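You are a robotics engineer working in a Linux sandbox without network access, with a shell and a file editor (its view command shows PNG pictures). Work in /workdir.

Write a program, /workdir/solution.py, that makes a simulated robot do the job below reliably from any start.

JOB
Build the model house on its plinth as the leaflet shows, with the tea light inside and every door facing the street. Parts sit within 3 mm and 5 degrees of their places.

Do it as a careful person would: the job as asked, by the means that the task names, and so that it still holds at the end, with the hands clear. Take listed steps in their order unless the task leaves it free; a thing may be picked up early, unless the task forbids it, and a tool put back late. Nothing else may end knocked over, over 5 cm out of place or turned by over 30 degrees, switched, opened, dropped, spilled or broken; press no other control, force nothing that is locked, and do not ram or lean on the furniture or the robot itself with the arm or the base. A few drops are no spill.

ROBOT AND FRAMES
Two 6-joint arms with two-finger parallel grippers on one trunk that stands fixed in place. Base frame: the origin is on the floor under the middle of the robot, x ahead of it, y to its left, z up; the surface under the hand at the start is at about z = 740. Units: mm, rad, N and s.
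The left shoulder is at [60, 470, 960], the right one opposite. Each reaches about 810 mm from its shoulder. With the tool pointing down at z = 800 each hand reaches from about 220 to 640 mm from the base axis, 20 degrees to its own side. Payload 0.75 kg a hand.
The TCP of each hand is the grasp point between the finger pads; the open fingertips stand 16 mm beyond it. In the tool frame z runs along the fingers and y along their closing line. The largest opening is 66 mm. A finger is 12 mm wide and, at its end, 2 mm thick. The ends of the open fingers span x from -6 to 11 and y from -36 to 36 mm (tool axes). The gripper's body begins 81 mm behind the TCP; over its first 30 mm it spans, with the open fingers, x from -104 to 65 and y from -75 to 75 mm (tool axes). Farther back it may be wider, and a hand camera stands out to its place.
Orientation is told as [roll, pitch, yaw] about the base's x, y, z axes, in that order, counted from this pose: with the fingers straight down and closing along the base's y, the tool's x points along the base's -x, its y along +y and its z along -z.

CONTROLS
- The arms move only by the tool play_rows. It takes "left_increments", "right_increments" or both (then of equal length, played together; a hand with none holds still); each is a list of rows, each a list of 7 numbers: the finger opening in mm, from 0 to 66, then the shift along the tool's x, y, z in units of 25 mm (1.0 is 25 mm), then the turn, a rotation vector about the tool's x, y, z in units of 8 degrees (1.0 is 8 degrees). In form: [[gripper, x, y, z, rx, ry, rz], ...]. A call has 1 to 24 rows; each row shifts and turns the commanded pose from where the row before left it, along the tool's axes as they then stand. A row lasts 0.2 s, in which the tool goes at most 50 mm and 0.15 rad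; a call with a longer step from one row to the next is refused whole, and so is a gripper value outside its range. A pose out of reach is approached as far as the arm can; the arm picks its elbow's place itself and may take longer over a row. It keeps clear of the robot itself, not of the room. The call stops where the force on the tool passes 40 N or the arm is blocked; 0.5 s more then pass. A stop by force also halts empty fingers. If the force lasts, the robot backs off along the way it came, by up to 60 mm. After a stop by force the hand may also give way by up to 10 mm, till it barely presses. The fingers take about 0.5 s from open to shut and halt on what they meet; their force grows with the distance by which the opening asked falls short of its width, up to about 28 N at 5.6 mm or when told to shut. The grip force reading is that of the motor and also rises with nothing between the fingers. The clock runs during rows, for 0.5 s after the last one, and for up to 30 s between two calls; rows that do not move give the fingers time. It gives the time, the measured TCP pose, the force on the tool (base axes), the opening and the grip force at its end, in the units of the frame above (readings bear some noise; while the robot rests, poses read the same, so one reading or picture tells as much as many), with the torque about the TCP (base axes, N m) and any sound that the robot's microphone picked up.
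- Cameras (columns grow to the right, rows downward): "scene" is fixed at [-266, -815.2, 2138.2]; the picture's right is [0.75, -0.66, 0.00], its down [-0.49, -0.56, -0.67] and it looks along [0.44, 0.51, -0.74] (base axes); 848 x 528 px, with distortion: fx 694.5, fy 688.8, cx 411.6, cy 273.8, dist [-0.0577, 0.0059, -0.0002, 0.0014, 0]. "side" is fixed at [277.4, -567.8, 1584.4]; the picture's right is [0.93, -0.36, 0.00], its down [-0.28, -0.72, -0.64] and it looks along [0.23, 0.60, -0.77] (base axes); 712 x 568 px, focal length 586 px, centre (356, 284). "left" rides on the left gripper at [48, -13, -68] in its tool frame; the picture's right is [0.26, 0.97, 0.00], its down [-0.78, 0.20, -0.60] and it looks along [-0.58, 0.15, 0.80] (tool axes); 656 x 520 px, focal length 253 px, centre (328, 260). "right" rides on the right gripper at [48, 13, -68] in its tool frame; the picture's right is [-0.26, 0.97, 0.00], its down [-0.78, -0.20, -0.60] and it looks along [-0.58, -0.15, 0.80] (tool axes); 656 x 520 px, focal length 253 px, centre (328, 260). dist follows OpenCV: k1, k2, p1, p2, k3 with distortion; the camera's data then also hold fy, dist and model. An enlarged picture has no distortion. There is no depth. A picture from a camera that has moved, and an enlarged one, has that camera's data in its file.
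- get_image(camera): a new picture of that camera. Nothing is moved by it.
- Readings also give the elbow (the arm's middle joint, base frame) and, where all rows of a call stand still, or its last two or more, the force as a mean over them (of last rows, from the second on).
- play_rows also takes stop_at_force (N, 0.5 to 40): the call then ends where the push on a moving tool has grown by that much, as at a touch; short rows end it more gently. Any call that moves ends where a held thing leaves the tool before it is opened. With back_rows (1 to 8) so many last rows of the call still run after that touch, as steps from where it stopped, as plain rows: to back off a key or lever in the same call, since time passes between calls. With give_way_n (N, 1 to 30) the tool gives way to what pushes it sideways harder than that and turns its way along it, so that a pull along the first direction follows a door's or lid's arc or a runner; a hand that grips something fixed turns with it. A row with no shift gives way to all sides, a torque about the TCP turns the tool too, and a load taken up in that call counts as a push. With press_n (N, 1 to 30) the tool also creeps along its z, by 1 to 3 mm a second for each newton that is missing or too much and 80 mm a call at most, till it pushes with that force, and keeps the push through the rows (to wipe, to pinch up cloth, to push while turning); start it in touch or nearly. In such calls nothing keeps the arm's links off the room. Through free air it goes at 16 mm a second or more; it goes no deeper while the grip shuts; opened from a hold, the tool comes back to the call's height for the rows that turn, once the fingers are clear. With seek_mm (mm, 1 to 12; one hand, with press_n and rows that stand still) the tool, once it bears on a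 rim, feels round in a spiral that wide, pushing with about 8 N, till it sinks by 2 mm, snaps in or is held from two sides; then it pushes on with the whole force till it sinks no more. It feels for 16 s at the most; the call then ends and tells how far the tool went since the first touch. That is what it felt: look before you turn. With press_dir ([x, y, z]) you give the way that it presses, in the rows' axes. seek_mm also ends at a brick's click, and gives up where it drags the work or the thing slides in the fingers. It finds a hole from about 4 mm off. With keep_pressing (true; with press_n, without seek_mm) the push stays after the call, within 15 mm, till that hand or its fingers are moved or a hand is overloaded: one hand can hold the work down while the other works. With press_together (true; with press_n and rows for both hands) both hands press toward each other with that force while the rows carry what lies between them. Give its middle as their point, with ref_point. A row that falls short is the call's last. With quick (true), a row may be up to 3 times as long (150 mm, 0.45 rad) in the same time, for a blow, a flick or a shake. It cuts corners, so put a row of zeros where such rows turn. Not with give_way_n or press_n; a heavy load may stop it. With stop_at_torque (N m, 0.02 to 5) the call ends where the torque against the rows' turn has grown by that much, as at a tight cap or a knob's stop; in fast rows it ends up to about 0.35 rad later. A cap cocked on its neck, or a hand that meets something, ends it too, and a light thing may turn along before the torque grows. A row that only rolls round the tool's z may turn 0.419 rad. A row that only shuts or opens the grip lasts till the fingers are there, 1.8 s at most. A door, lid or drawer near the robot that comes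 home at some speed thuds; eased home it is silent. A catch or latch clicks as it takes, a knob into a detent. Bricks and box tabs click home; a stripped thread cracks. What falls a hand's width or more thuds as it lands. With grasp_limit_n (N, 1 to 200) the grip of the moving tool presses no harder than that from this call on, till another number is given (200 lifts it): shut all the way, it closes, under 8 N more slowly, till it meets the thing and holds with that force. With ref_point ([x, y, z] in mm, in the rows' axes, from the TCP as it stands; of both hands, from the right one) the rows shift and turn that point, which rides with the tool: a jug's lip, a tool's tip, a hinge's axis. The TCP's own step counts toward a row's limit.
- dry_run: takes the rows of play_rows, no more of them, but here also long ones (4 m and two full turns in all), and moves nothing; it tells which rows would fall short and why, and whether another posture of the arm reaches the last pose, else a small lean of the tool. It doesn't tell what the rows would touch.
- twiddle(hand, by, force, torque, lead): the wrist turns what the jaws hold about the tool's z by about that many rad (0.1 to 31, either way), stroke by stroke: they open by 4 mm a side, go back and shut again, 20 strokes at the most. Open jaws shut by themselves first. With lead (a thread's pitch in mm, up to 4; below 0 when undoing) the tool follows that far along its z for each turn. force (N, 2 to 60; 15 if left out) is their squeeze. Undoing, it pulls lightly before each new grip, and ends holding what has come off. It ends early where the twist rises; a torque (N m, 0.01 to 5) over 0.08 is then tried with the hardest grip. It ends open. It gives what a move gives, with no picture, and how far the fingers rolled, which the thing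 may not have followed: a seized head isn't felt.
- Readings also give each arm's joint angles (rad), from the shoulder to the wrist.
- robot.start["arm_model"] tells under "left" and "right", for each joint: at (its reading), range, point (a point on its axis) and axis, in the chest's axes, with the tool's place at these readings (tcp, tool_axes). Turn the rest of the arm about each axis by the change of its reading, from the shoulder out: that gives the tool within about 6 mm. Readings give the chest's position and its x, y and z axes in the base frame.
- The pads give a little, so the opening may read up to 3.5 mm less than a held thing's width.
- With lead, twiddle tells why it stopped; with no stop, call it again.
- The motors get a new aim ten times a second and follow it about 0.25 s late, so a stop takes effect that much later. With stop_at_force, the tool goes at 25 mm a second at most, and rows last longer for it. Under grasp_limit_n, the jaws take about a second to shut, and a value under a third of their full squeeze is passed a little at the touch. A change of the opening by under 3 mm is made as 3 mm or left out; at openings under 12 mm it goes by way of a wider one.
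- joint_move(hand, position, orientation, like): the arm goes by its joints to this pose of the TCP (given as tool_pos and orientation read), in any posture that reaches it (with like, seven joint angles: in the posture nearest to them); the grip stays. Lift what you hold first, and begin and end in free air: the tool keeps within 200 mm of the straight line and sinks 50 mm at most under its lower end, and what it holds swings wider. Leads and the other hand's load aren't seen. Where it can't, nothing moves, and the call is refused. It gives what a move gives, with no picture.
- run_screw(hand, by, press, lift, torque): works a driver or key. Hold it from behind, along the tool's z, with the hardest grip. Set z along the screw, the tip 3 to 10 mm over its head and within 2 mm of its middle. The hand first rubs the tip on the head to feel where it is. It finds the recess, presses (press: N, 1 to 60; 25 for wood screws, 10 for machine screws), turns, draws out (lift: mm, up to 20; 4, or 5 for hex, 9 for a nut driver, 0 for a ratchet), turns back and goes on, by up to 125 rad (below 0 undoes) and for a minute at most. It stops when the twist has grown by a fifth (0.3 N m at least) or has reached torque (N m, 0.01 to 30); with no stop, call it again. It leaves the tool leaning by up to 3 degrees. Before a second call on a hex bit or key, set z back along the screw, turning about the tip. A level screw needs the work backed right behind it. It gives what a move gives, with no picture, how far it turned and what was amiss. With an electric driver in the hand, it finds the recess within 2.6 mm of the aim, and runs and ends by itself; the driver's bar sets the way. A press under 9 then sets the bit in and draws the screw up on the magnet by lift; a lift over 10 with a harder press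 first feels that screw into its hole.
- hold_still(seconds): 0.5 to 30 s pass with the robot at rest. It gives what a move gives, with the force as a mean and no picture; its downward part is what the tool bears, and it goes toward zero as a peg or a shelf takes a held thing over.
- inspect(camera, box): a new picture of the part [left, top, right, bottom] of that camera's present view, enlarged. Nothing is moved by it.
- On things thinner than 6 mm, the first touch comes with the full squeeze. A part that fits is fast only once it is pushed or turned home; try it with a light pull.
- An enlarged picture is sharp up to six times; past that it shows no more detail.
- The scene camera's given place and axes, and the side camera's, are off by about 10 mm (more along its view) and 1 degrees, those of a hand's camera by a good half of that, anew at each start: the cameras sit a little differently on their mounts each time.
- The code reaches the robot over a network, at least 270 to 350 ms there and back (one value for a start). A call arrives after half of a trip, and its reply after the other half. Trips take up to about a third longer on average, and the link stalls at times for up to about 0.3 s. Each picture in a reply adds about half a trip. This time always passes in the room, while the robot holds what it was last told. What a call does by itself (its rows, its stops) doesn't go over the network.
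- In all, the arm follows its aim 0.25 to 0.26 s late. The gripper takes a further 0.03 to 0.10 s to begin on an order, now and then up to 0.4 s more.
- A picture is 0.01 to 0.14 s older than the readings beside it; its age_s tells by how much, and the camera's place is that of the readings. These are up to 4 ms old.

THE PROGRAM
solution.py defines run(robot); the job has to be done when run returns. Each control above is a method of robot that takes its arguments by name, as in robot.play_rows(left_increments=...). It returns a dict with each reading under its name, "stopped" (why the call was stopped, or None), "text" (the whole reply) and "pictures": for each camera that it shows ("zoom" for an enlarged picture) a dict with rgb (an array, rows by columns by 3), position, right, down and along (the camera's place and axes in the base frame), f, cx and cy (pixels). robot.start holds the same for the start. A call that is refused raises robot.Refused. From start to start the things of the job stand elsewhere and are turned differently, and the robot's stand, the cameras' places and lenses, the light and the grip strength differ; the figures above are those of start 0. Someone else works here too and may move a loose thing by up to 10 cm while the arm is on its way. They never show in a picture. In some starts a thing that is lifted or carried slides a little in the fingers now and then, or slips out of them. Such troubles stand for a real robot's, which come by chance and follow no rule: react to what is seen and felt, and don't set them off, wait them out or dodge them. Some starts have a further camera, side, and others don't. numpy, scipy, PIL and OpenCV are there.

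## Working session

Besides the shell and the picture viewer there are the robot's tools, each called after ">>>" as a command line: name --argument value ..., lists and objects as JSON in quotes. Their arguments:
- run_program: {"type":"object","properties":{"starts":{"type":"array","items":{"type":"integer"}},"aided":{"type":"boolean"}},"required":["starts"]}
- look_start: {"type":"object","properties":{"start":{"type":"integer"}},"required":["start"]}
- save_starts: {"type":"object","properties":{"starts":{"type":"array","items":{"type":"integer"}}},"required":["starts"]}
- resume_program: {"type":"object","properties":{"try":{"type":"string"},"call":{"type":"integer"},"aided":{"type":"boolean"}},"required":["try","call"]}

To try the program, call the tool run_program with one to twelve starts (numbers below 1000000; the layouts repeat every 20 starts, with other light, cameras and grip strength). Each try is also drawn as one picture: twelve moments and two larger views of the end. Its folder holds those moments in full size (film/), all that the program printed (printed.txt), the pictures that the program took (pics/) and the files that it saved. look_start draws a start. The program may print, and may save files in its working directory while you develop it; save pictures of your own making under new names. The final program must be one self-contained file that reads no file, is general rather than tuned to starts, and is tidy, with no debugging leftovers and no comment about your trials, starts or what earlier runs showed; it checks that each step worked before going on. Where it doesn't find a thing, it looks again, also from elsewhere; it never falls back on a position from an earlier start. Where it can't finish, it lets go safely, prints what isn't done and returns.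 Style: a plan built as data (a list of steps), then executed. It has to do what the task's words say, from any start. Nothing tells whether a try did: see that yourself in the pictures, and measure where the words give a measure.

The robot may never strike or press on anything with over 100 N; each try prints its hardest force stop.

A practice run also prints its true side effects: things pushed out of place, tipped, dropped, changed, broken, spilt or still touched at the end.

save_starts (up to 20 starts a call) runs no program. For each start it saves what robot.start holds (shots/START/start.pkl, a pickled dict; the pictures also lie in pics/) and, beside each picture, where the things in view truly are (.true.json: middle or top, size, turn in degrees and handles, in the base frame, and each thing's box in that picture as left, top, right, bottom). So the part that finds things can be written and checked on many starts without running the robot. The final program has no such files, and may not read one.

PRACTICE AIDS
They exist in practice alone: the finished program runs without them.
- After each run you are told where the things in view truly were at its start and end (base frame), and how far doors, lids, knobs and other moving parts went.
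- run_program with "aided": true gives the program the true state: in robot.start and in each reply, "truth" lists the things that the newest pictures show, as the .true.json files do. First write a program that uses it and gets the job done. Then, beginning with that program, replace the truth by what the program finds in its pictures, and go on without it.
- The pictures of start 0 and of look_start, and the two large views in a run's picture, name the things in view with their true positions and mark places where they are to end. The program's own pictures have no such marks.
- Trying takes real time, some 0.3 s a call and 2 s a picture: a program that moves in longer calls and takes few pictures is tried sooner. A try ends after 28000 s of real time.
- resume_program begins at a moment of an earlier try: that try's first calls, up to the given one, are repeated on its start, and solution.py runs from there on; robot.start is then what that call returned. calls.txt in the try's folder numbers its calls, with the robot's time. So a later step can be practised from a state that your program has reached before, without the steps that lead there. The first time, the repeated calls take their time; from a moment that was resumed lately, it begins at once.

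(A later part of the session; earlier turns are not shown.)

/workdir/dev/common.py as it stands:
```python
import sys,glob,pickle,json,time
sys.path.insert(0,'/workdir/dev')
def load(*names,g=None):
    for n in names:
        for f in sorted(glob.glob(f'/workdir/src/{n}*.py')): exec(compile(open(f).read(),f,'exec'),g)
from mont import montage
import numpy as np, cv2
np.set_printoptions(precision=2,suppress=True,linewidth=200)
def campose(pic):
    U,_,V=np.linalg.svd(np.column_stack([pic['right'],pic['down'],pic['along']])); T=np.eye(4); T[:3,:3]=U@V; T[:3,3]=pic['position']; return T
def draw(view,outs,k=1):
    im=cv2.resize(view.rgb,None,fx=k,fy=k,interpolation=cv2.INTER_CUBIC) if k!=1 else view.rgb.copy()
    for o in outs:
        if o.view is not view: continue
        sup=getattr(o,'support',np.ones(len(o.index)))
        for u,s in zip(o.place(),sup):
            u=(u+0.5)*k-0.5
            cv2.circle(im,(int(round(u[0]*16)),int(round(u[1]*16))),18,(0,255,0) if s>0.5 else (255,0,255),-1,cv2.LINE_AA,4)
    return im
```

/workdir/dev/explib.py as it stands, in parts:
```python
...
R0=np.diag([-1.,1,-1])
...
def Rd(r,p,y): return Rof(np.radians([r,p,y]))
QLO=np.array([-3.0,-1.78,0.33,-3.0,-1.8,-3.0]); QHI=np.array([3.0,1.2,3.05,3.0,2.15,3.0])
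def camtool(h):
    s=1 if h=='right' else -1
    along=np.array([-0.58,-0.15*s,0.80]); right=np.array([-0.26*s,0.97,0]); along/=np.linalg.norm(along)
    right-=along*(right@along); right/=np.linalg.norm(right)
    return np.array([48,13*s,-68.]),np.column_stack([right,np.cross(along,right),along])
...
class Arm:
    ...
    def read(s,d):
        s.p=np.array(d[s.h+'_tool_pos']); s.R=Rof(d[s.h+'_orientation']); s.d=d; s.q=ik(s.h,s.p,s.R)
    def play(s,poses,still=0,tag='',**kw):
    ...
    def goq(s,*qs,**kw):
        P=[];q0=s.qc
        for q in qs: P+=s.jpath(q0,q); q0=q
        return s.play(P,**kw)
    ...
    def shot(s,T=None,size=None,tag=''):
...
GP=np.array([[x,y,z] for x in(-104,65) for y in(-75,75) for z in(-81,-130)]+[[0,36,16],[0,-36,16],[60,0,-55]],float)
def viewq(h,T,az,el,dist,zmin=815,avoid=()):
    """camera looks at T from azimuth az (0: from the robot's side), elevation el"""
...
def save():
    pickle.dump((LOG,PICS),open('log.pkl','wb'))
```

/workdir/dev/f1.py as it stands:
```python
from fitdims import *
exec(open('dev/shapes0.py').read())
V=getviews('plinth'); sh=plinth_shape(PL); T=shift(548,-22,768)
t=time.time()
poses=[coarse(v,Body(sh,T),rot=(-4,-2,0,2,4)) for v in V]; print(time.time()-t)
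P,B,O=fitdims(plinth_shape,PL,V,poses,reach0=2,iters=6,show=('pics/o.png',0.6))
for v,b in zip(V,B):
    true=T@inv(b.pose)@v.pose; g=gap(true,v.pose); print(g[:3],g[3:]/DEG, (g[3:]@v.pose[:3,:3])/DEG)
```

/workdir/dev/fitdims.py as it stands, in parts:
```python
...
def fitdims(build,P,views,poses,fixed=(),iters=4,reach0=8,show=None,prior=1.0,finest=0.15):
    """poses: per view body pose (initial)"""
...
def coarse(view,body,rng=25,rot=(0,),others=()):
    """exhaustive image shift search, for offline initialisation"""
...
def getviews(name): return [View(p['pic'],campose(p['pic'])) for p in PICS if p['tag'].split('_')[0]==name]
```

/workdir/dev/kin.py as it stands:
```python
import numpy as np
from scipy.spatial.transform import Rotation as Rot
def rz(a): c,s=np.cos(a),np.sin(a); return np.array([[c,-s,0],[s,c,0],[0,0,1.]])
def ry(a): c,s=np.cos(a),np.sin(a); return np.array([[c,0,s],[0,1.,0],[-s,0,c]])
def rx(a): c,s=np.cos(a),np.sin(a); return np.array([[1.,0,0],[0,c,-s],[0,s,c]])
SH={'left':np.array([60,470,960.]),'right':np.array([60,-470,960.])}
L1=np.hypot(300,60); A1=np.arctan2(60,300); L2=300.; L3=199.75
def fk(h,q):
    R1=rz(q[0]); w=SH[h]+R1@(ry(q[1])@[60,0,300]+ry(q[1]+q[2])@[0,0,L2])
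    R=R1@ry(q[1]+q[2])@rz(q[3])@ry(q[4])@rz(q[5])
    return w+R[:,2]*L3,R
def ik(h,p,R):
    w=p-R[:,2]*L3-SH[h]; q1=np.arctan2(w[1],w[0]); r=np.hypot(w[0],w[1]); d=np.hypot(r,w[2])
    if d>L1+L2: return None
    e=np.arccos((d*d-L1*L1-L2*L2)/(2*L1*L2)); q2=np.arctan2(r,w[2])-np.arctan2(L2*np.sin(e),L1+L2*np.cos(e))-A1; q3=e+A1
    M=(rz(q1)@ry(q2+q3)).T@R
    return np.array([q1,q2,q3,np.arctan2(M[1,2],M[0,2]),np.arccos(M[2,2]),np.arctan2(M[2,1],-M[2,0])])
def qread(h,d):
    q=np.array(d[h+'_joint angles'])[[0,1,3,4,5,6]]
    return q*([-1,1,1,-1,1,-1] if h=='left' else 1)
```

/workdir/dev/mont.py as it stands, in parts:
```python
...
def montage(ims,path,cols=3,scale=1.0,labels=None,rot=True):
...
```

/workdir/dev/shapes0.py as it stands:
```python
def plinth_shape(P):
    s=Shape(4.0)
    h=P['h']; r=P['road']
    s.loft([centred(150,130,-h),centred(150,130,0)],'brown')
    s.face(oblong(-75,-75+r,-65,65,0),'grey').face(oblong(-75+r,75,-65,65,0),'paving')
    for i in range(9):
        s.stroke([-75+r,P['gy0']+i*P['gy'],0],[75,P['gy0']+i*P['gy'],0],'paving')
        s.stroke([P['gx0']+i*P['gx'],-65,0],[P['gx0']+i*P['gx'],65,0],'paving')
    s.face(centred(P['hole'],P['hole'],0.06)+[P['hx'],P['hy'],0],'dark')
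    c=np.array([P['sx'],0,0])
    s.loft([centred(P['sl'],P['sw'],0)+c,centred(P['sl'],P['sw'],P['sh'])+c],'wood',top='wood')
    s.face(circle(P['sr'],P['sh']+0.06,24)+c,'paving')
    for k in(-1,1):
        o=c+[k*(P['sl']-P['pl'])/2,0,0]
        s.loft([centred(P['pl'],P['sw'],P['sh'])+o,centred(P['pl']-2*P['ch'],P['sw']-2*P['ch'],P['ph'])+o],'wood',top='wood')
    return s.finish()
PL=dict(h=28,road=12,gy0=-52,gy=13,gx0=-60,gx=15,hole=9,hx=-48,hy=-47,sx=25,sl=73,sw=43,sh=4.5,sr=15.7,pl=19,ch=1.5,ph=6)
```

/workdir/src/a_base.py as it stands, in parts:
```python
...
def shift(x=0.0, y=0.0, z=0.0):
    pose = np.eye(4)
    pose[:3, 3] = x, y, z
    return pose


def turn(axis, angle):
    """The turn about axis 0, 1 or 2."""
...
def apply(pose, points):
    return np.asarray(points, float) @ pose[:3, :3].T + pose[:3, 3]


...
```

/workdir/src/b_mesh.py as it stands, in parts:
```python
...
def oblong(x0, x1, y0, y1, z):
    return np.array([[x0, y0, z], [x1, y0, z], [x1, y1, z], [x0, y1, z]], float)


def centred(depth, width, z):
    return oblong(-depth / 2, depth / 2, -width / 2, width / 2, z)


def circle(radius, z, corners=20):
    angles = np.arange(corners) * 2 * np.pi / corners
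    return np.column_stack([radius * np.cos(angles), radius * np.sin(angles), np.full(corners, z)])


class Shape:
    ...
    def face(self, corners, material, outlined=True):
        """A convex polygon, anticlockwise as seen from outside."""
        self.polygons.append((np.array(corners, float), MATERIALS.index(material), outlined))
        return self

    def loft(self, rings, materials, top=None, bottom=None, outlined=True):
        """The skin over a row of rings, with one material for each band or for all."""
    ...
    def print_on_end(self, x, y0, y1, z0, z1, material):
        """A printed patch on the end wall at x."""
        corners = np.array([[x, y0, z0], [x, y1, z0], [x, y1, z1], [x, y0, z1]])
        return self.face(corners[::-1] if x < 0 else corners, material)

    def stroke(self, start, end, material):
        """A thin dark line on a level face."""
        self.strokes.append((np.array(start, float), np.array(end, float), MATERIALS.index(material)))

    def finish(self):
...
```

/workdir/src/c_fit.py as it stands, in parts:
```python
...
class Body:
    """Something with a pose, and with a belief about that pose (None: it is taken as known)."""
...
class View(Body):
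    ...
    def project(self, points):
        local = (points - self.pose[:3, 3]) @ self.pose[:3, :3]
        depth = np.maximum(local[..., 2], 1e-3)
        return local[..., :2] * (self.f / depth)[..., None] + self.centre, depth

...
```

```bash
cd /workdir; echo $PYTHONPATH; python3 dev/f1.py
```

```text
7.633465051651001
h=25.59(0.06) road=12.00(0.02) gy0=-52.06(0.01) gy=13.01(0.00) gx0=-60.01(0.02) gx=15.02(0.00) hole=8.30(0.07) hx=-48.77(0.06) hy=-47.91(0.05) sx=24.36(0.02) sl=73.15(0.05) sw=42.25(0.03) sh=4.82(0.02) sr=15.90(0.03) pl=18.44(0.04) ch=1.44(0.02) ph=6.33(0.03)
support [0.77 0.82 0.77 0.74 0.71 0.77 0.81 0.78 0.73] rms px [0.28 0.26 0.33 0.36 0.35 0.27 0.29 0.32 0.36]
[-3.1   2.99  6.87] [ 0.93 -1.71 -1.01] [0.84 1.72 1.07]
[-8.28  7.17  3.21] [ 1.84 -1.67  0.57] [-1.49  1.72  1.15]
[-8.4   5.06  2.55] [ 1.83 -1.67  0.9 ] [-2.61  0.17 -0.34]
[-5.26  1.13  3.57] [ 0.87 -2.33 -0.12] [-0.43 -1.76 -1.71]
[-8.13  6.57 10.08] [ 2.02 -1.46  1.12] [2.58 0.78 0.45]
[ 4.99 12.67 15.08] [-2.59  2.09  0.52] [ 1.92  2.67 -0.72]
[ 2.01  8.54 13.04] [-2.61  2.46  0.49] [ 2.9  -0.4  -2.13]
[1.94 8.02 8.17] [-3.05  2.1   1.86] [-0.68 -0.01 -4.09]
[4.49 7.1  7.91] [-4.24  2.27  0.32] [-4.39 -0.06 -1.98]
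```

View /workdir/pics/o.png

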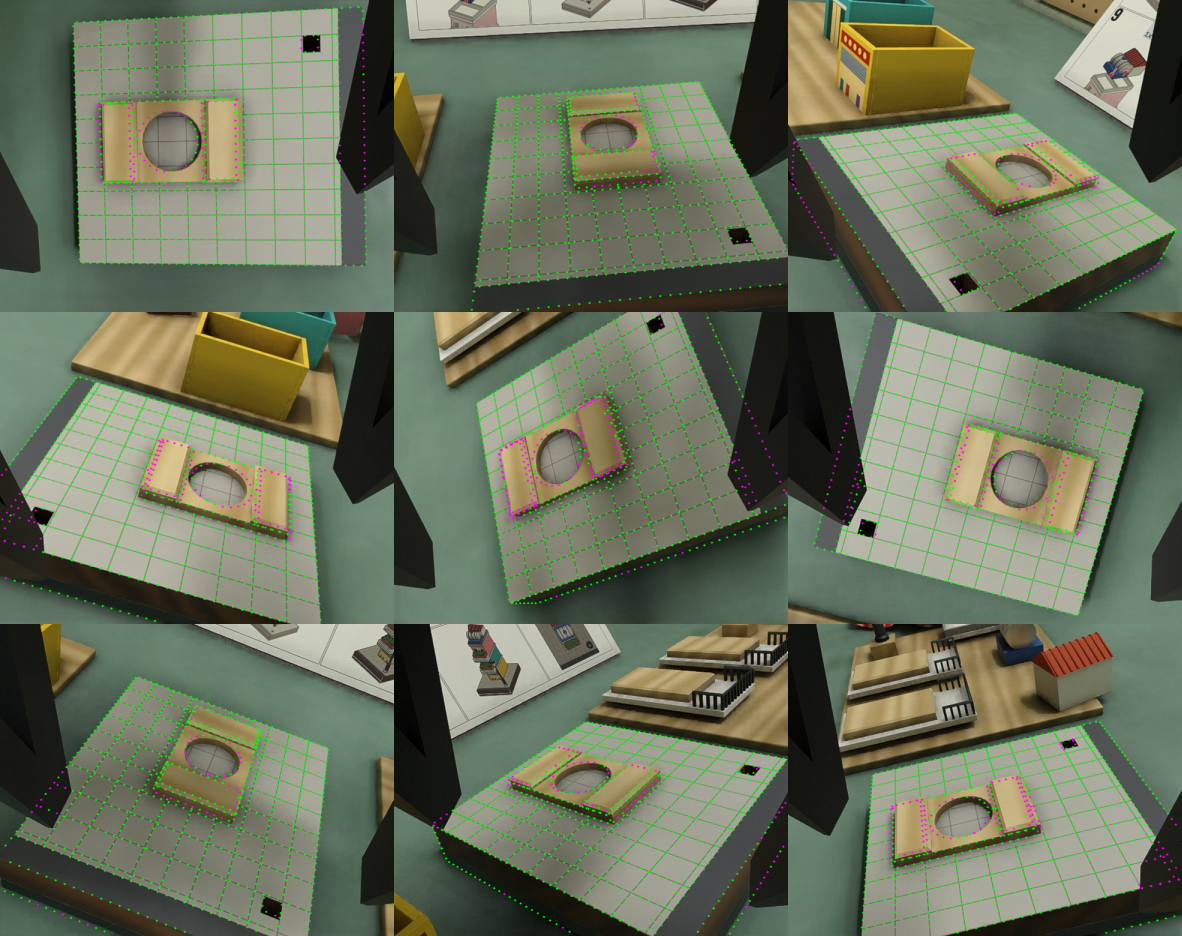

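```bash
cd /workdir; cat > dev/f1.py <<'E'
from fitdims import *
exec(open('dev/shapes0.py').read())
V=getviews('plinth'); sh=plinth_shape(PL); T=shift(548,-22,766)
poses=[coarse(v,Body(sh,T),rot=(-4,-2,0,2,4)) for v in V]
PL.update(h=26,hole=8.6,hx=-49,hy=-48,sx=24,sl=72.4,sw=42.4,sh=5,sr=16,pl=18.5,ch=1.5,ph=7.5)
P,B,O=fitdims(plinth_shape,PL,V,poses,reach0=2,iters=9,finest=0.2)
pickle.dump([inv(b.pose)@v.pose for v,b in zip(V,B)],open('dev/plinthcams.pkl','wb'))
ims=[]
for i in (0,1,2,7):
    im=draw(V[i],O,2); c=(V[i].project(apply(B[i].pose,[24,0,4]))[0]*2).astype(int); ims.append(im[max(0,c[1]-200):c[1]+200,max(0,c[0]-290):c[0]+290])
montage(ims,'pics/o.png',2)
E
python3 dev/f1.py
```

```text
h=25.62(0.06) road=11.99(0.02) gy0=-52.06(0.02) gy=13.01(0.00) gx0=-60.02(0.02) gx=15.02(0.00) hole=8.29(0.07) hx=-49.97(0.05) hy=-47.91(0.05) sx=22.57(0.02) sl=72.81(0.05) sw=42.19(0.03) sh=4.72(0.02) sr=15.60(0.02) pl=18.61(0.03) ch=1.36(0.02) ph=7.94(0.03)
support [0.83 0.83 0.81 0.81 0.81 0.81 0.83 0.82 0.8 ] rms px [0.32 0.32 0.38 0.39 0.33 0.33 0.32 0.35 0.38]
```

View /workdir/pics/o.png

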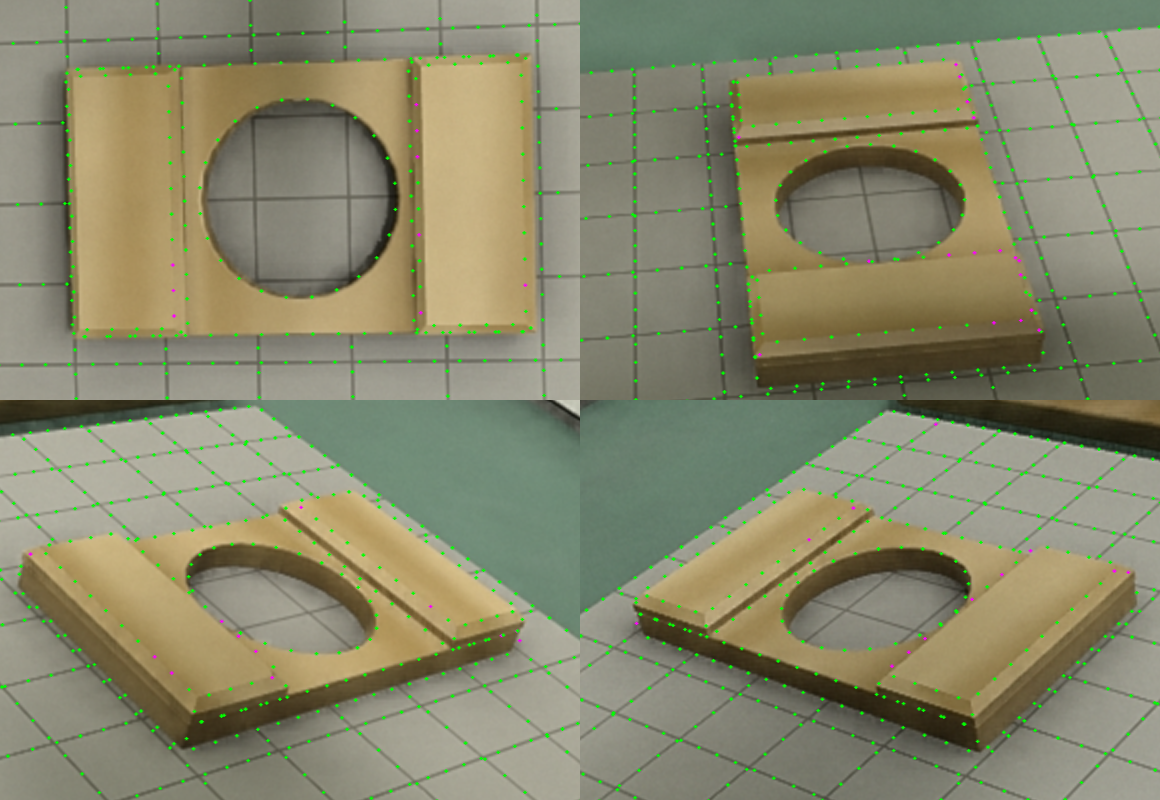

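```bash
cd /workdir; cat > dev/shapes0.py <<'E'
def plinth_shape(P):
    s=Shape(4.0)
    h=P['h']; r=P['road']
    s.loft([centred(150,130,-h),centred(150,130,0)],'brown')
    s.face(oblong(-75,-75+r,-65,65,0),'grey').face(oblong(-75+r,75,-65,65,0),'paving')
    for i in range(9):
        s.stroke([-75+r,P['gy0']+i*P['gy'],0],[75,P['gy0']+i*P['gy'],0],'paving')
        s.stroke([P['gx0']+i*P['gx'],-65,0],[P['gx0']+i*P['gx'],65,0],'paving')
    s.face(centred(P['hole'],P['hole'],0.06)+[P['hx'],P['hy'],0],'dark')
    c=np.array([P['sx'],0,0])
    s.loft([centred(P['sl']-2*P['pl'],P['sw'],0)+c,centred(P['sl']-2*P['pl'],P['sw'],P['sh'])+c],'wood',top='wood')
    s.face(circle(P['sr'],P['sh']+0.06,24)+c,'paving')
    for k in(-1,1):
        o=c+[k*(P['sl']-P['pl'])/2,0,0]
        s.loft([centred(P['pl'],P['sw'],0)+o,centred(P['pl'],P['sw'],P['ph']-P['cz'])+o,centred(P['pl']-2*P['ch'],P['sw']-2*P['ch'],P['ph'])+o],'wood',top='wood')
    return s.finish()
PL=dict(h=26,road=12,gy0=-52,gy=13,gx0=-60,gx=15,hole=8.3,hx=-50,hy=-48,sx=22,sl=72.4,sw=42.4,sh=5,sr=15.8,pl=18.6,ch=1.5,cz=1.5,ph=8)
def storey_shape(P,kind='teal'):
    s=Shape(); w=P['w']; L=P['L']; W=P['W']; H=46
    s.loft([centred(L,W,0),centred(L,W,H),centred(L-2*w,W-2*w,H),centred(L-2*w,W-2*w,0),centred(L,W,0)],kind)
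    x=-L/2-P['lift']
    if kind=='yellow':
        s.print_on_end(x,-P['a'],P['a'],P['a0'],P['a1'],'red')
        s.print_on_end(x,-P['b'],P['b'],P['b0'],P['b1'],'grey')
        s.print_on_end(x,-P['b'],P['b'],0,P['b0'],'cream')
    else:
        s.print_on_end(x,-P['a'],P['a'],P['a0'],P['a1'],'white')
        s.print_on_end(x,-P['b'],-P['c'],0,P['b1'],'green').print_on_end(x,P['c'],P['b'],0,P['b1'],'green')
        s.print_on_end(x,-P['c'],P['c'],0,P['b1'],'cream')
    return s.finish()
SY=dict(w=3,L=80,W=50,lift=0.1,a=22,a0=35,a1=43,b=20,b0=21,b1=33)
ST=dict(w=3,L=80,W=50,lift=0.1,a=19,a0=38.5,a1=41.5,b=17.5,b1=38,c=8)
def floor_shape(P):
    s=Shape(); z0=P['z0']; z1=z0+P['t']; W=P['W']/2; xf=P['xf']; xb=P['xb']
    s.loft([oblong(xf,xb,-W,W,z0),oblong(xf,xb,-W,W,z1)],'white',top='white',bottom='white')
    s.loft([centred(P['sl'],P['sw'],z1),centred(P['sl'],P['sw'],z1+P['ph']-P['cz']),centred(P['sl']-2*P['ch'],P['sw']-2*P['ch'],z1+P['ph'])],'wood',top='wood')
    r=P['r']; zt=z1+P['rh']; i=P['ri']
    for x0,x1,y0,y1 in ((xf+i,xf+i+r,-W+i,W-i),(xf+i+r,P['xe'],-W+i,-W+i+r),(xf+i+r,P['xe'],W-i-r,W-i)):
        s.loft([oblong(x0,x1,y0,y1,zt-P['rt']),oblong(x0,x1,y0,y1,zt)],'dark',top='dark')
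    return s.finish()
FL=dict(z0=7,t=4,W=54,xf=-66,xb=42,sl=72.4,sw=42.4,ph=8,cz=1.5,ch=1.5,r=1.6,rh=12,ri=0.2,xe=-43,rt=1.6)
def roof_shape(P):
    s=Shape(); z0=P['z0']; z1=z0+P['t']; z2=z1+P['h']; L=P['L']; W=P['W']; w=P['w']; m=P['m']/2
    s.loft([centred(L,W,z0),centred(L,W,z1),centred(L,W,z2)],['white','grey'],bottom='white')
    for k in(-1,1):
        a,b=sorted((0,k*L/2)); c,d=sorted((k*m,k*(L/2-w)))
        s.loft([oblong(a,b,-W/2,W/2,z2),oblong(c,d,-W/2+w,W/2-w,z2),oblong(c,d,-W/2+w,W/2-w,z2-P['d'])],'grey',top='white')
    return s.finish()
RF=dict(z0=7,t=4,h=8,L=84,W=54,w=3,m=3,d=8)
def hut_shape(P):
    s=Shape(); D=P['D']; W=P['W']; H=P['H']
    s.loft([centred(D,W,0),centred(D,W,H)],'white',bottom='white')
    s.loft([centred(P['rD'],P['rW'],H),centred(P['rD'],P['rW'],H+P['e']),centred(P['top'],P['rW'],P['rH'])],'red',top='red',bottom='red')
    s.print_on_end(-D/2-0.1,-P['a'],P['a'],0,P['a1'],'green').print_on_end(-D/2-0.2,-P['b'],P['b'],P['b0'],P['b1'],'cream')
    return s.finish()
HT=dict(D=36,W=46,H=30,rD=38,rW=48,e=1,top=2,rH=42.5,a=10,a1=27,b=6,b0=16,b1=24)
def tank_shape(P):
    s=Shape()
    s.loft([centred(P['D'],P['W'],0),centred(P['D'],P['W'],P['H'])],'blue',top='blue',bottom='blue')
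    T=shift(0,0,P['zc'])@turn(0,np.pi/2)
    s.loft([apply(T,circle(r,z)) for r,z in((3,-P['l']-P['dome']),(P['r'],-P['l']),(P['r'],P['l']),(3,P['l']+P['dome']))],'steel',top='steel',bottom='steel')
    s.loft([circle(P['cr'],P['c0'],10),circle(P['cr'],P['c1'],10)],'blue',top='blue')
    return s.finish()
TK=dict(D=36,W=46,H=12,zc=26,r=14,l=20,dome=3,cr=5,c0=39,c1=42)
def trough_shape(P):
    s=Shape()
    s.loft([centred(P['D'],P['W'],0),centred(P['D'],P['W'],P['H'])],'clay',top='clay',bottom='clay')
    c=circle(1,0,16); c=np.sign(c)*np.abs(c)**P['n']
    s.loft([c*[P['a']*k,P['b']-P['a']*(1-k),0]+[0,0,z] for k,z in((1,P['H']),(0.95,(P['H']+P['top'])/2),(0.6,P['top']))],'leaf',top='leaf')
    return s.finish()
TR=dict(D=21,W=46,H=22,a=9.5,b=22,top=30,n=0.6)
def tea_shape(P):
    s=Shape()
    s.loft([circle(P['r'],0,24),circle(P['r'],P['H'],24)],'white',top='white',bottom='white')
    s.loft([circle(P['f0'],P['H'],10),circle(P['f1'],P['z1'],10),circle(P['f2'],P['z2'],10)],'flame',top='flame')
    return s.finish()
TE=dict(r=15,H=20,f0=2.5,f1=4.3,z1=25,f2=0.8,z2=36)
def lamp_shape(P):
    s=Shape()
    prof=[(P['r0'],14),(P['r0'],P['z0']),(P['r1'],P['z0']+2),(P['r1']-P['tap'],P['z1']),(P['r2'],P['z1']+3),(P['r2']-P['tap2'],P['z2']),(P['r3'],P['z2']),(P['r4'],P['z3']),(P['r5'],P['z3']),(1,P['z4'])]
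    s.loft([circle(r,z,10) for r,z in prof],['dark']*6+['cream','dark','dark'],top='dark')
    s.loft([centred(P['b'],P['b'],-2),centred(P['b'],P['b'],14)],'wood',top='wood')
    return s.finish()
LP=dict(r0=7.5,z0=17,r1=5.5,tap=0.5,z1=44,r2=3.5,tap2=0.3,z2=100,r3=5.5,r4=9,z3=113,r5=10.5,z4=121,b=26)
E
cat > dev/f2.py <<'E'
from fitdims import *
exec(open('dev/shapes0.py').read())
def at(x,y,z,yaw): return shift(x,y,z)@turn(2,(yaw+90)*DEG)
jobs={'plinth':(plinth_shape,PL,at(548,-22,766,-90),()),'shop':(lambda P:storey_shape(P,'yellow'),SY,at(574,116,748,-90),('L',)),'teal':(storey_shape,ST,at(603,218,748,-90),('L',)),
'pink':(storey_shape,ST,at(654,324,748,-67),('L',)),
'floor':(floor_shape,FL,at(613,-172,748,-90),('z0','W')),'roof':(roof_shape,RF,at(513,-350,748,-90),('z0','L')),'hut':(hut_shape,HT,at(467,-161,748,15),('W',)),
'tank':(tank_shape,TK,at(488,-262,748,-90),('W',)),'trough':(trough_shape,TR,at(494,228,748,-146),('W',)),'tea':(tea_shape,TE,at(468,336,748,0),('r',)),'lamp':(lamp_shape,LP,at(623,-347,750,-90),('z4',))}
ims=[]
for name in sys.argv[1:]:
    f,P,T,fixed=jobs[name]; V=getviews(name); sh=f(P); print('==',name)
    poses=[coarse(v,Body(sh,T),rot=(-4,-2,0,2,4)) for v in V]
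    P,B,O=fitdims(f,P,V,poses,fixed,reach0=1.5,iters=4,finest=0.6)
    P,B,O=fitdims(f,P,V,[b.pose for b in B],fixed,reach0=1,iters=8,finest=0.2)
    ims+=[draw(v,O) for v in V[1:4]]
montage(ims,'pics/o.png',3,0.7)
E
python3 dev/f2.py plinth shop teal pink floor roof | grep -v '^$'
```

```text
== plinth
h=25.07(0.15) road=11.96(0.06) gy0=-52.04(0.04) gy=13.01(0.01) gx0=-60.05(0.05) gx=15.03(0.01) hole=8.31(0.17) hx=-49.86(0.13) hy=-47.89(0.13) sx=22.21(0.05) sl=72.42(0.11) sw=42.07(0.08) sh=4.87(0.06) sr=15.48(0.05) pl=18.10(0.08) ch=1.17(0.05) cz=1.62(0.21) ph=8.10(0.06)
support [0.85 0.86 0.85 0.85 0.85 0.85 0.86 0.85 0.84] rms px [0.31 0.35 0.42 0.41 0.36 0.37 0.38 0.41 0.44]
h=25.64(0.06) road=11.99(0.02) gy0=-52.07(0.02) gy=13.01(0.00) gx0=-60.01(0.02) gx=15.03(0.00) hole=8.29(0.07) hx=-49.97(0.05) hy=-47.92(0.05) sx=22.22(0.02) sl=72.23(0.04) sw=42.06(0.03) sh=4.78(0.03) sr=15.59(0.02) pl=17.91(0.03) ch=1.39(0.02) cz=1.65(0.04) ph=8.03(0.03)
support [0.83 0.85 0.82 0.82 0.82 0.82 0.84 0.83 0.82] rms px [0.24 0.25 0.32 0.32 0.28 0.26 0.22 0.28 0.28]
== shop
w=3.50(0.04) W=50.06(0.08) lift=0.14(0.08) a=22.06(0.19) a0=33.81(0.20) a1=42.44(0.20) b=20.19(0.11) b0=21.27(0.21) b1=33.15(0.21)
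support [0.87 0.87 0.88 0.88 0.88] rms px [0.43 0.45 0.44 0.51 0.78]
w=3.43(0.02) W=50.08(0.03) lift=0.16(0.03) a=22.09(0.07) a0=33.80(0.08) a1=42.53(0.07) b=20.24(0.04) b0=20.69(0.08) b1=33.81(0.08)
support [0.86 0.85 0.85 0.86 0.84] rms px [0.21 0.37 0.38 0.41 0.36]
== teal
w=3.44(0.04) W=50.11(0.08) lift=0.13(0.08) a=19.20(0.36) a0=36.49(0.20) a1=39.81(0.20) b=17.54(0.11) b1=36.43(0.20) c=8.24(0.10)
support [0.83 0.88 0.88 0.88 0.88] rms px [0.91 0.39 0.52 0.44 0.5 ]
w=3.40(0.02) W=50.10(0.03) lift=0.15(0.03) a=19.26(0.14) a0=36.80(0.08) a1=39.90(0.07) b=17.63(0.04) b1=36.74(0.08) c=8.14(0.04)
support [0.68 0.86 0.85 0.86 0.86] rms px [0.85 0.3  0.39 0.41 0.33]
== pink
w=3.45(0.04) W=49.89(0.09) lift=0.11(0.10) a=19.03(0.36) a0=36.41(0.27) a1=39.52(0.28) b=17.41(0.10) b1=36.39(0.27) c=8.18(0.10)
support [0.87 0.87 0.88 0.83 0.87] rms px [0.51 0.55 0.45 1.45 0.57]
w=3.43(0.02) W=50.05(0.03) lift=0.13(0.04) a=19.16(0.14) a0=36.64(0.11) a1=39.83(0.11) b=17.57(0.04) b1=36.20(0.11) c=8.12(0.04)
support [0.85 0.84 0.86 0.69 0.85] rms px [0.33 0.36 0.38 0.72 0.29]
== floor
t=5.05(0.20) xf=-65.82(0.15) xb=41.76(0.24) sl=71.79(0.24) sw=42.23(0.15) ph=8.56(0.15) cz=2.09(0.38) ch=0.85(0.08) r=1.42(0.08) rh=11.26(0.16) ri=0.44(0.07) xe=-41.54(0.31) rt=0.66(0.19)
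support [0.87 0.87 0.88] rms px [0.9  0.82 0.73]
t=4.89(0.08) xf=-65.70(0.07) xb=41.96(0.11) sl=71.47(0.11) sw=42.16(0.07) ph=8.45(0.07) cz=1.72(0.39) ch=0.24(0.03) r=2.17(0.03) rh=10.72(0.07) ri=0.30(0.03) xe=-41.40(0.13) rt=0.00(1.00)
support [0.82 0.8  0.77] rms px [0.47 0.71 0.52]
== roof
t=4.89(0.11) h=7.77(0.10) W=54.00(0.10) w=2.90(0.04) m=2.84(0.09) d=7.86(0.08)
support [0.89 0.88 0.88 0.88 0.89] rms px [0.49 0.56 0.39 0.46 0.55]
t=5.12(0.04) h=7.44(0.04) W=53.96(0.04) w=2.84(0.01) m=2.86(0.03) d=7.55(0.03)
support [0.84 0.84 0.86 0.85 0.86] rms px [0.52 0.42 0.31 0.35 0.37]
```

```bash
cd /workdir; sed -i 's/^FL=.*/FL=dict(z0=6,t=5,W=54,xf=-66,xb=42,sl=72.2,sw=42.2,ph=8,cz=1.5,ch=1.5,r=1.6,rh=12,ri=0.2,xe=-42,rt=1.6)/' dev/shapes0.py; python3 dev/f2.py floor hut tank trough tea lamp | grep -v '^$' | awk 'NR%5==1||NR%5==4||NR%5==0'; python3 -c "
import cv2; im=cv2.imread('/workdir/pics/o.png'); cv2.imwrite('/workdir/pics/o.png',im[:,:])"
```

```text
== floor
t=4.89(0.08) xf=-65.80(0.07) xb=41.99(0.11) sl=71.52(0.11) sw=42.18(0.07) ph=8.45(0.07) cz=1.84(0.60) ch=0.25(0.03) r=2.17(0.03) rh=10.74(0.07) ri=0.31(0.03) xe=-41.42(0.11) rt=-0.01(0.07)
support [0.79 0.8  0.78] rms px [0.57 0.7  0.55]
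== hut
D=36.23(0.09) H=27.50(0.09) rD=38.11(0.09) rW=46.64(0.09) e=0.14(0.06) top=2.29(0.35) rH=40.64(0.15) a=9.72(0.05) a1=24.52(0.14) b=6.01(0.09) b0=14.15(0.14) b1=21.39(0.15)
support [0.86 0.85 0.86 0.85 0.81] rms px [0.5  0.59 0.57 0.58 0.65]
== tank
D=35.88(0.06) H=12.36(0.07) zc=24.15(0.07) r=13.77(0.02) l=19.59(0.03) dome=3.91(0.05) cr=4.99(0.04) c0=37.28(0.17) c1=39.97(0.11)
support [0.84 0.8  0.84 0.84 0.84] rms px [0.44 0.54 0.38 0.38 0.44]
== trough
D=21.33(0.05) H=20.41(0.14) a=9.48(0.03) b=21.74(0.06) top=29.68(0.17) n=0.60(0.01)
support [0.76 0.75 0.8  0.79] rms px [0.53 0.88 0.61 0.69]
== tea
H=18.57(0.12) f0=2.55(0.09) f1=4.40(0.05) z1=24.18(0.25) f2=0.55(0.33) z2=35.88(0.95)
support [0.87 0.85 0.86 0.86] rms px [0.23 0.43 0.45 0.4 ]
== lamp
r0=7.82(0.04) z0=18.00(0.08) r1=5.71(0.04) tap=-0.13(0.06) z1=44.56(0.10) r2=3.21(0.04) tap2=-0.16(0.07) z2=99.48(0.16) r3=4.94(0.11) r4=8.54(0.14) z3=113.55(0.12) r5=10.42(0.06) b=27.47(0.07)
support [0.79 0.78 0.82 0.8  0.77] rms px [0.71 0.5  0.43 0.46 0.5 ]
```

View /workdir/pics/o.png

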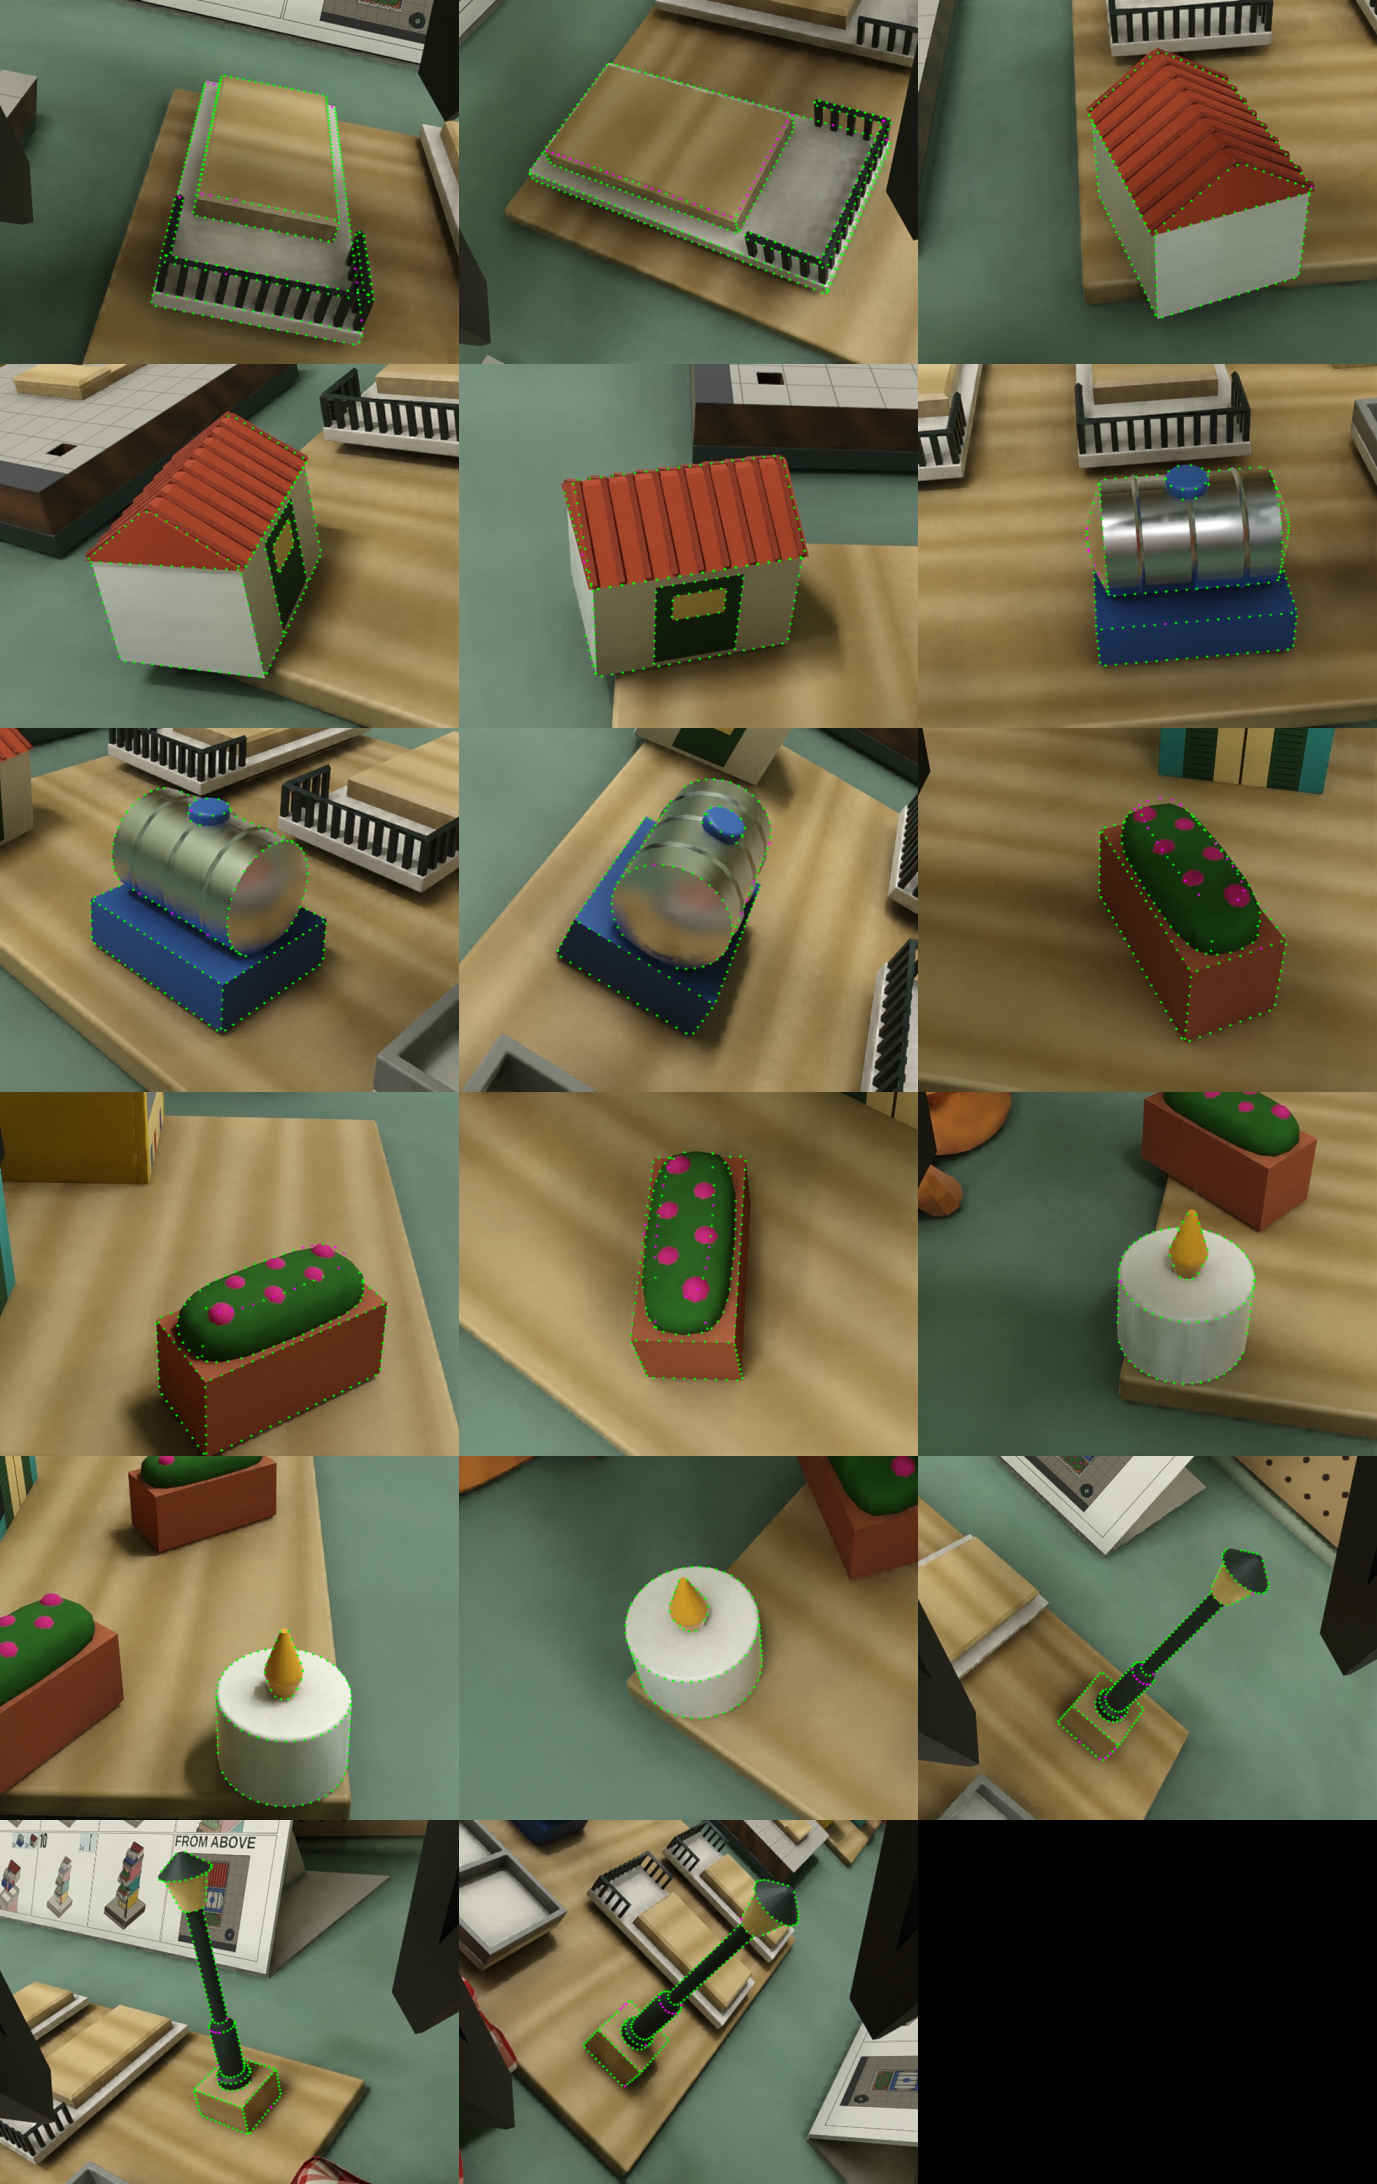

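```bash
cd /workdir
cat > dev/e3.py <<'E'
def run(robot):
    import builtins
    A={h:Arm(robot,h) for h in('left','right')}
    out=open('out.txt','w'); globals()['print']=lambda *a: builtins.print(*a,file=out)
    home={h:ik(h,np.array([330,s*330,1000.]),Rd(0,0,0)) for h,s in(('left',1),('right',-1))}
    for h in A: A[h].goq(home[h])
    rng=np.random.default_rng(int(robot.start['left_tool_pos'][0]*10)); T=np.array([548,-22,766.])
    for h,s in(('left',1),('right',-1)):
        a=A[h]; c,C=camtool(h)
        for g in (66,44,22,0):
            a.g=g; a.play([],still=3); a.shot(tag=f'fingers_{g}')
        a.g=66
        Q=[]
        while len(Q)<20:
            p=np.array([rng.uniform(280,620),s*rng.uniform(-20,380),rng.uniform(850,990)])
            az=np.arctan2(*(p-SH[h])[1::-1])+rng.normal()*0.9
            R=rz(az)@ry(-rng.uniform(0,0.85))@rz(rng.normal()*0.6)@R0; q=ik(h,p,R)
            if q is None or (q<QLO).any() or (q>QHI).any() or abs(q[3])>1.4 or q[4]<0.3: continue
            G=p+GP@R.T
            if G[:,2].min()<(895 if s*p[1]>180 else 830) or G[:,0].max()>730: continue
            v=(R@C).T@(T-p-R@c); u=253.4*v[:2]/v[2]
            if v[2]<50 or np.linalg.norm(v)>420 or not((abs(u[0])<220 and -190<u[1]<-100) or (abs(u[0])<30 and -190<u[1]<60)): continue
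            Q.append(q)
        order=[min(range(len(Q)),key=lambda i:np.linalg.norm(Q[i]-a.qc))]
        while len(order)<len(Q): order.append(min((i for i in range(len(Q)) if i not in order),key=lambda i:np.linalg.norm(Q[i]-Q[order[-1]])))
        lift=lambda q: q+np.array([0,-0.12,0,0,0,0])
        for i in order:
            a.goq(lift(a.qc),lift(Q[i]),Q[i],still=2); a.shot(T,240,tag='cal')
        q=viewq(h,T+[-20,0,0],0,45,200); a.goq(lift(a.qc),lift(q),q,still=2)
        for j in range(6):
            for sg in(1,-1):
                dq=np.zeros(6); dq[j]=sg*0.05
                a.goq(q+dq,q,still=2); a.shot(T,240,tag=f'back_{j}_{sg}')
        a.goq(lift(q),home[h])
    save(); out.close()
E
cat dev/kin.py dev/explib.py dev/e3.py > solution.py
```

```text
(no output)
```

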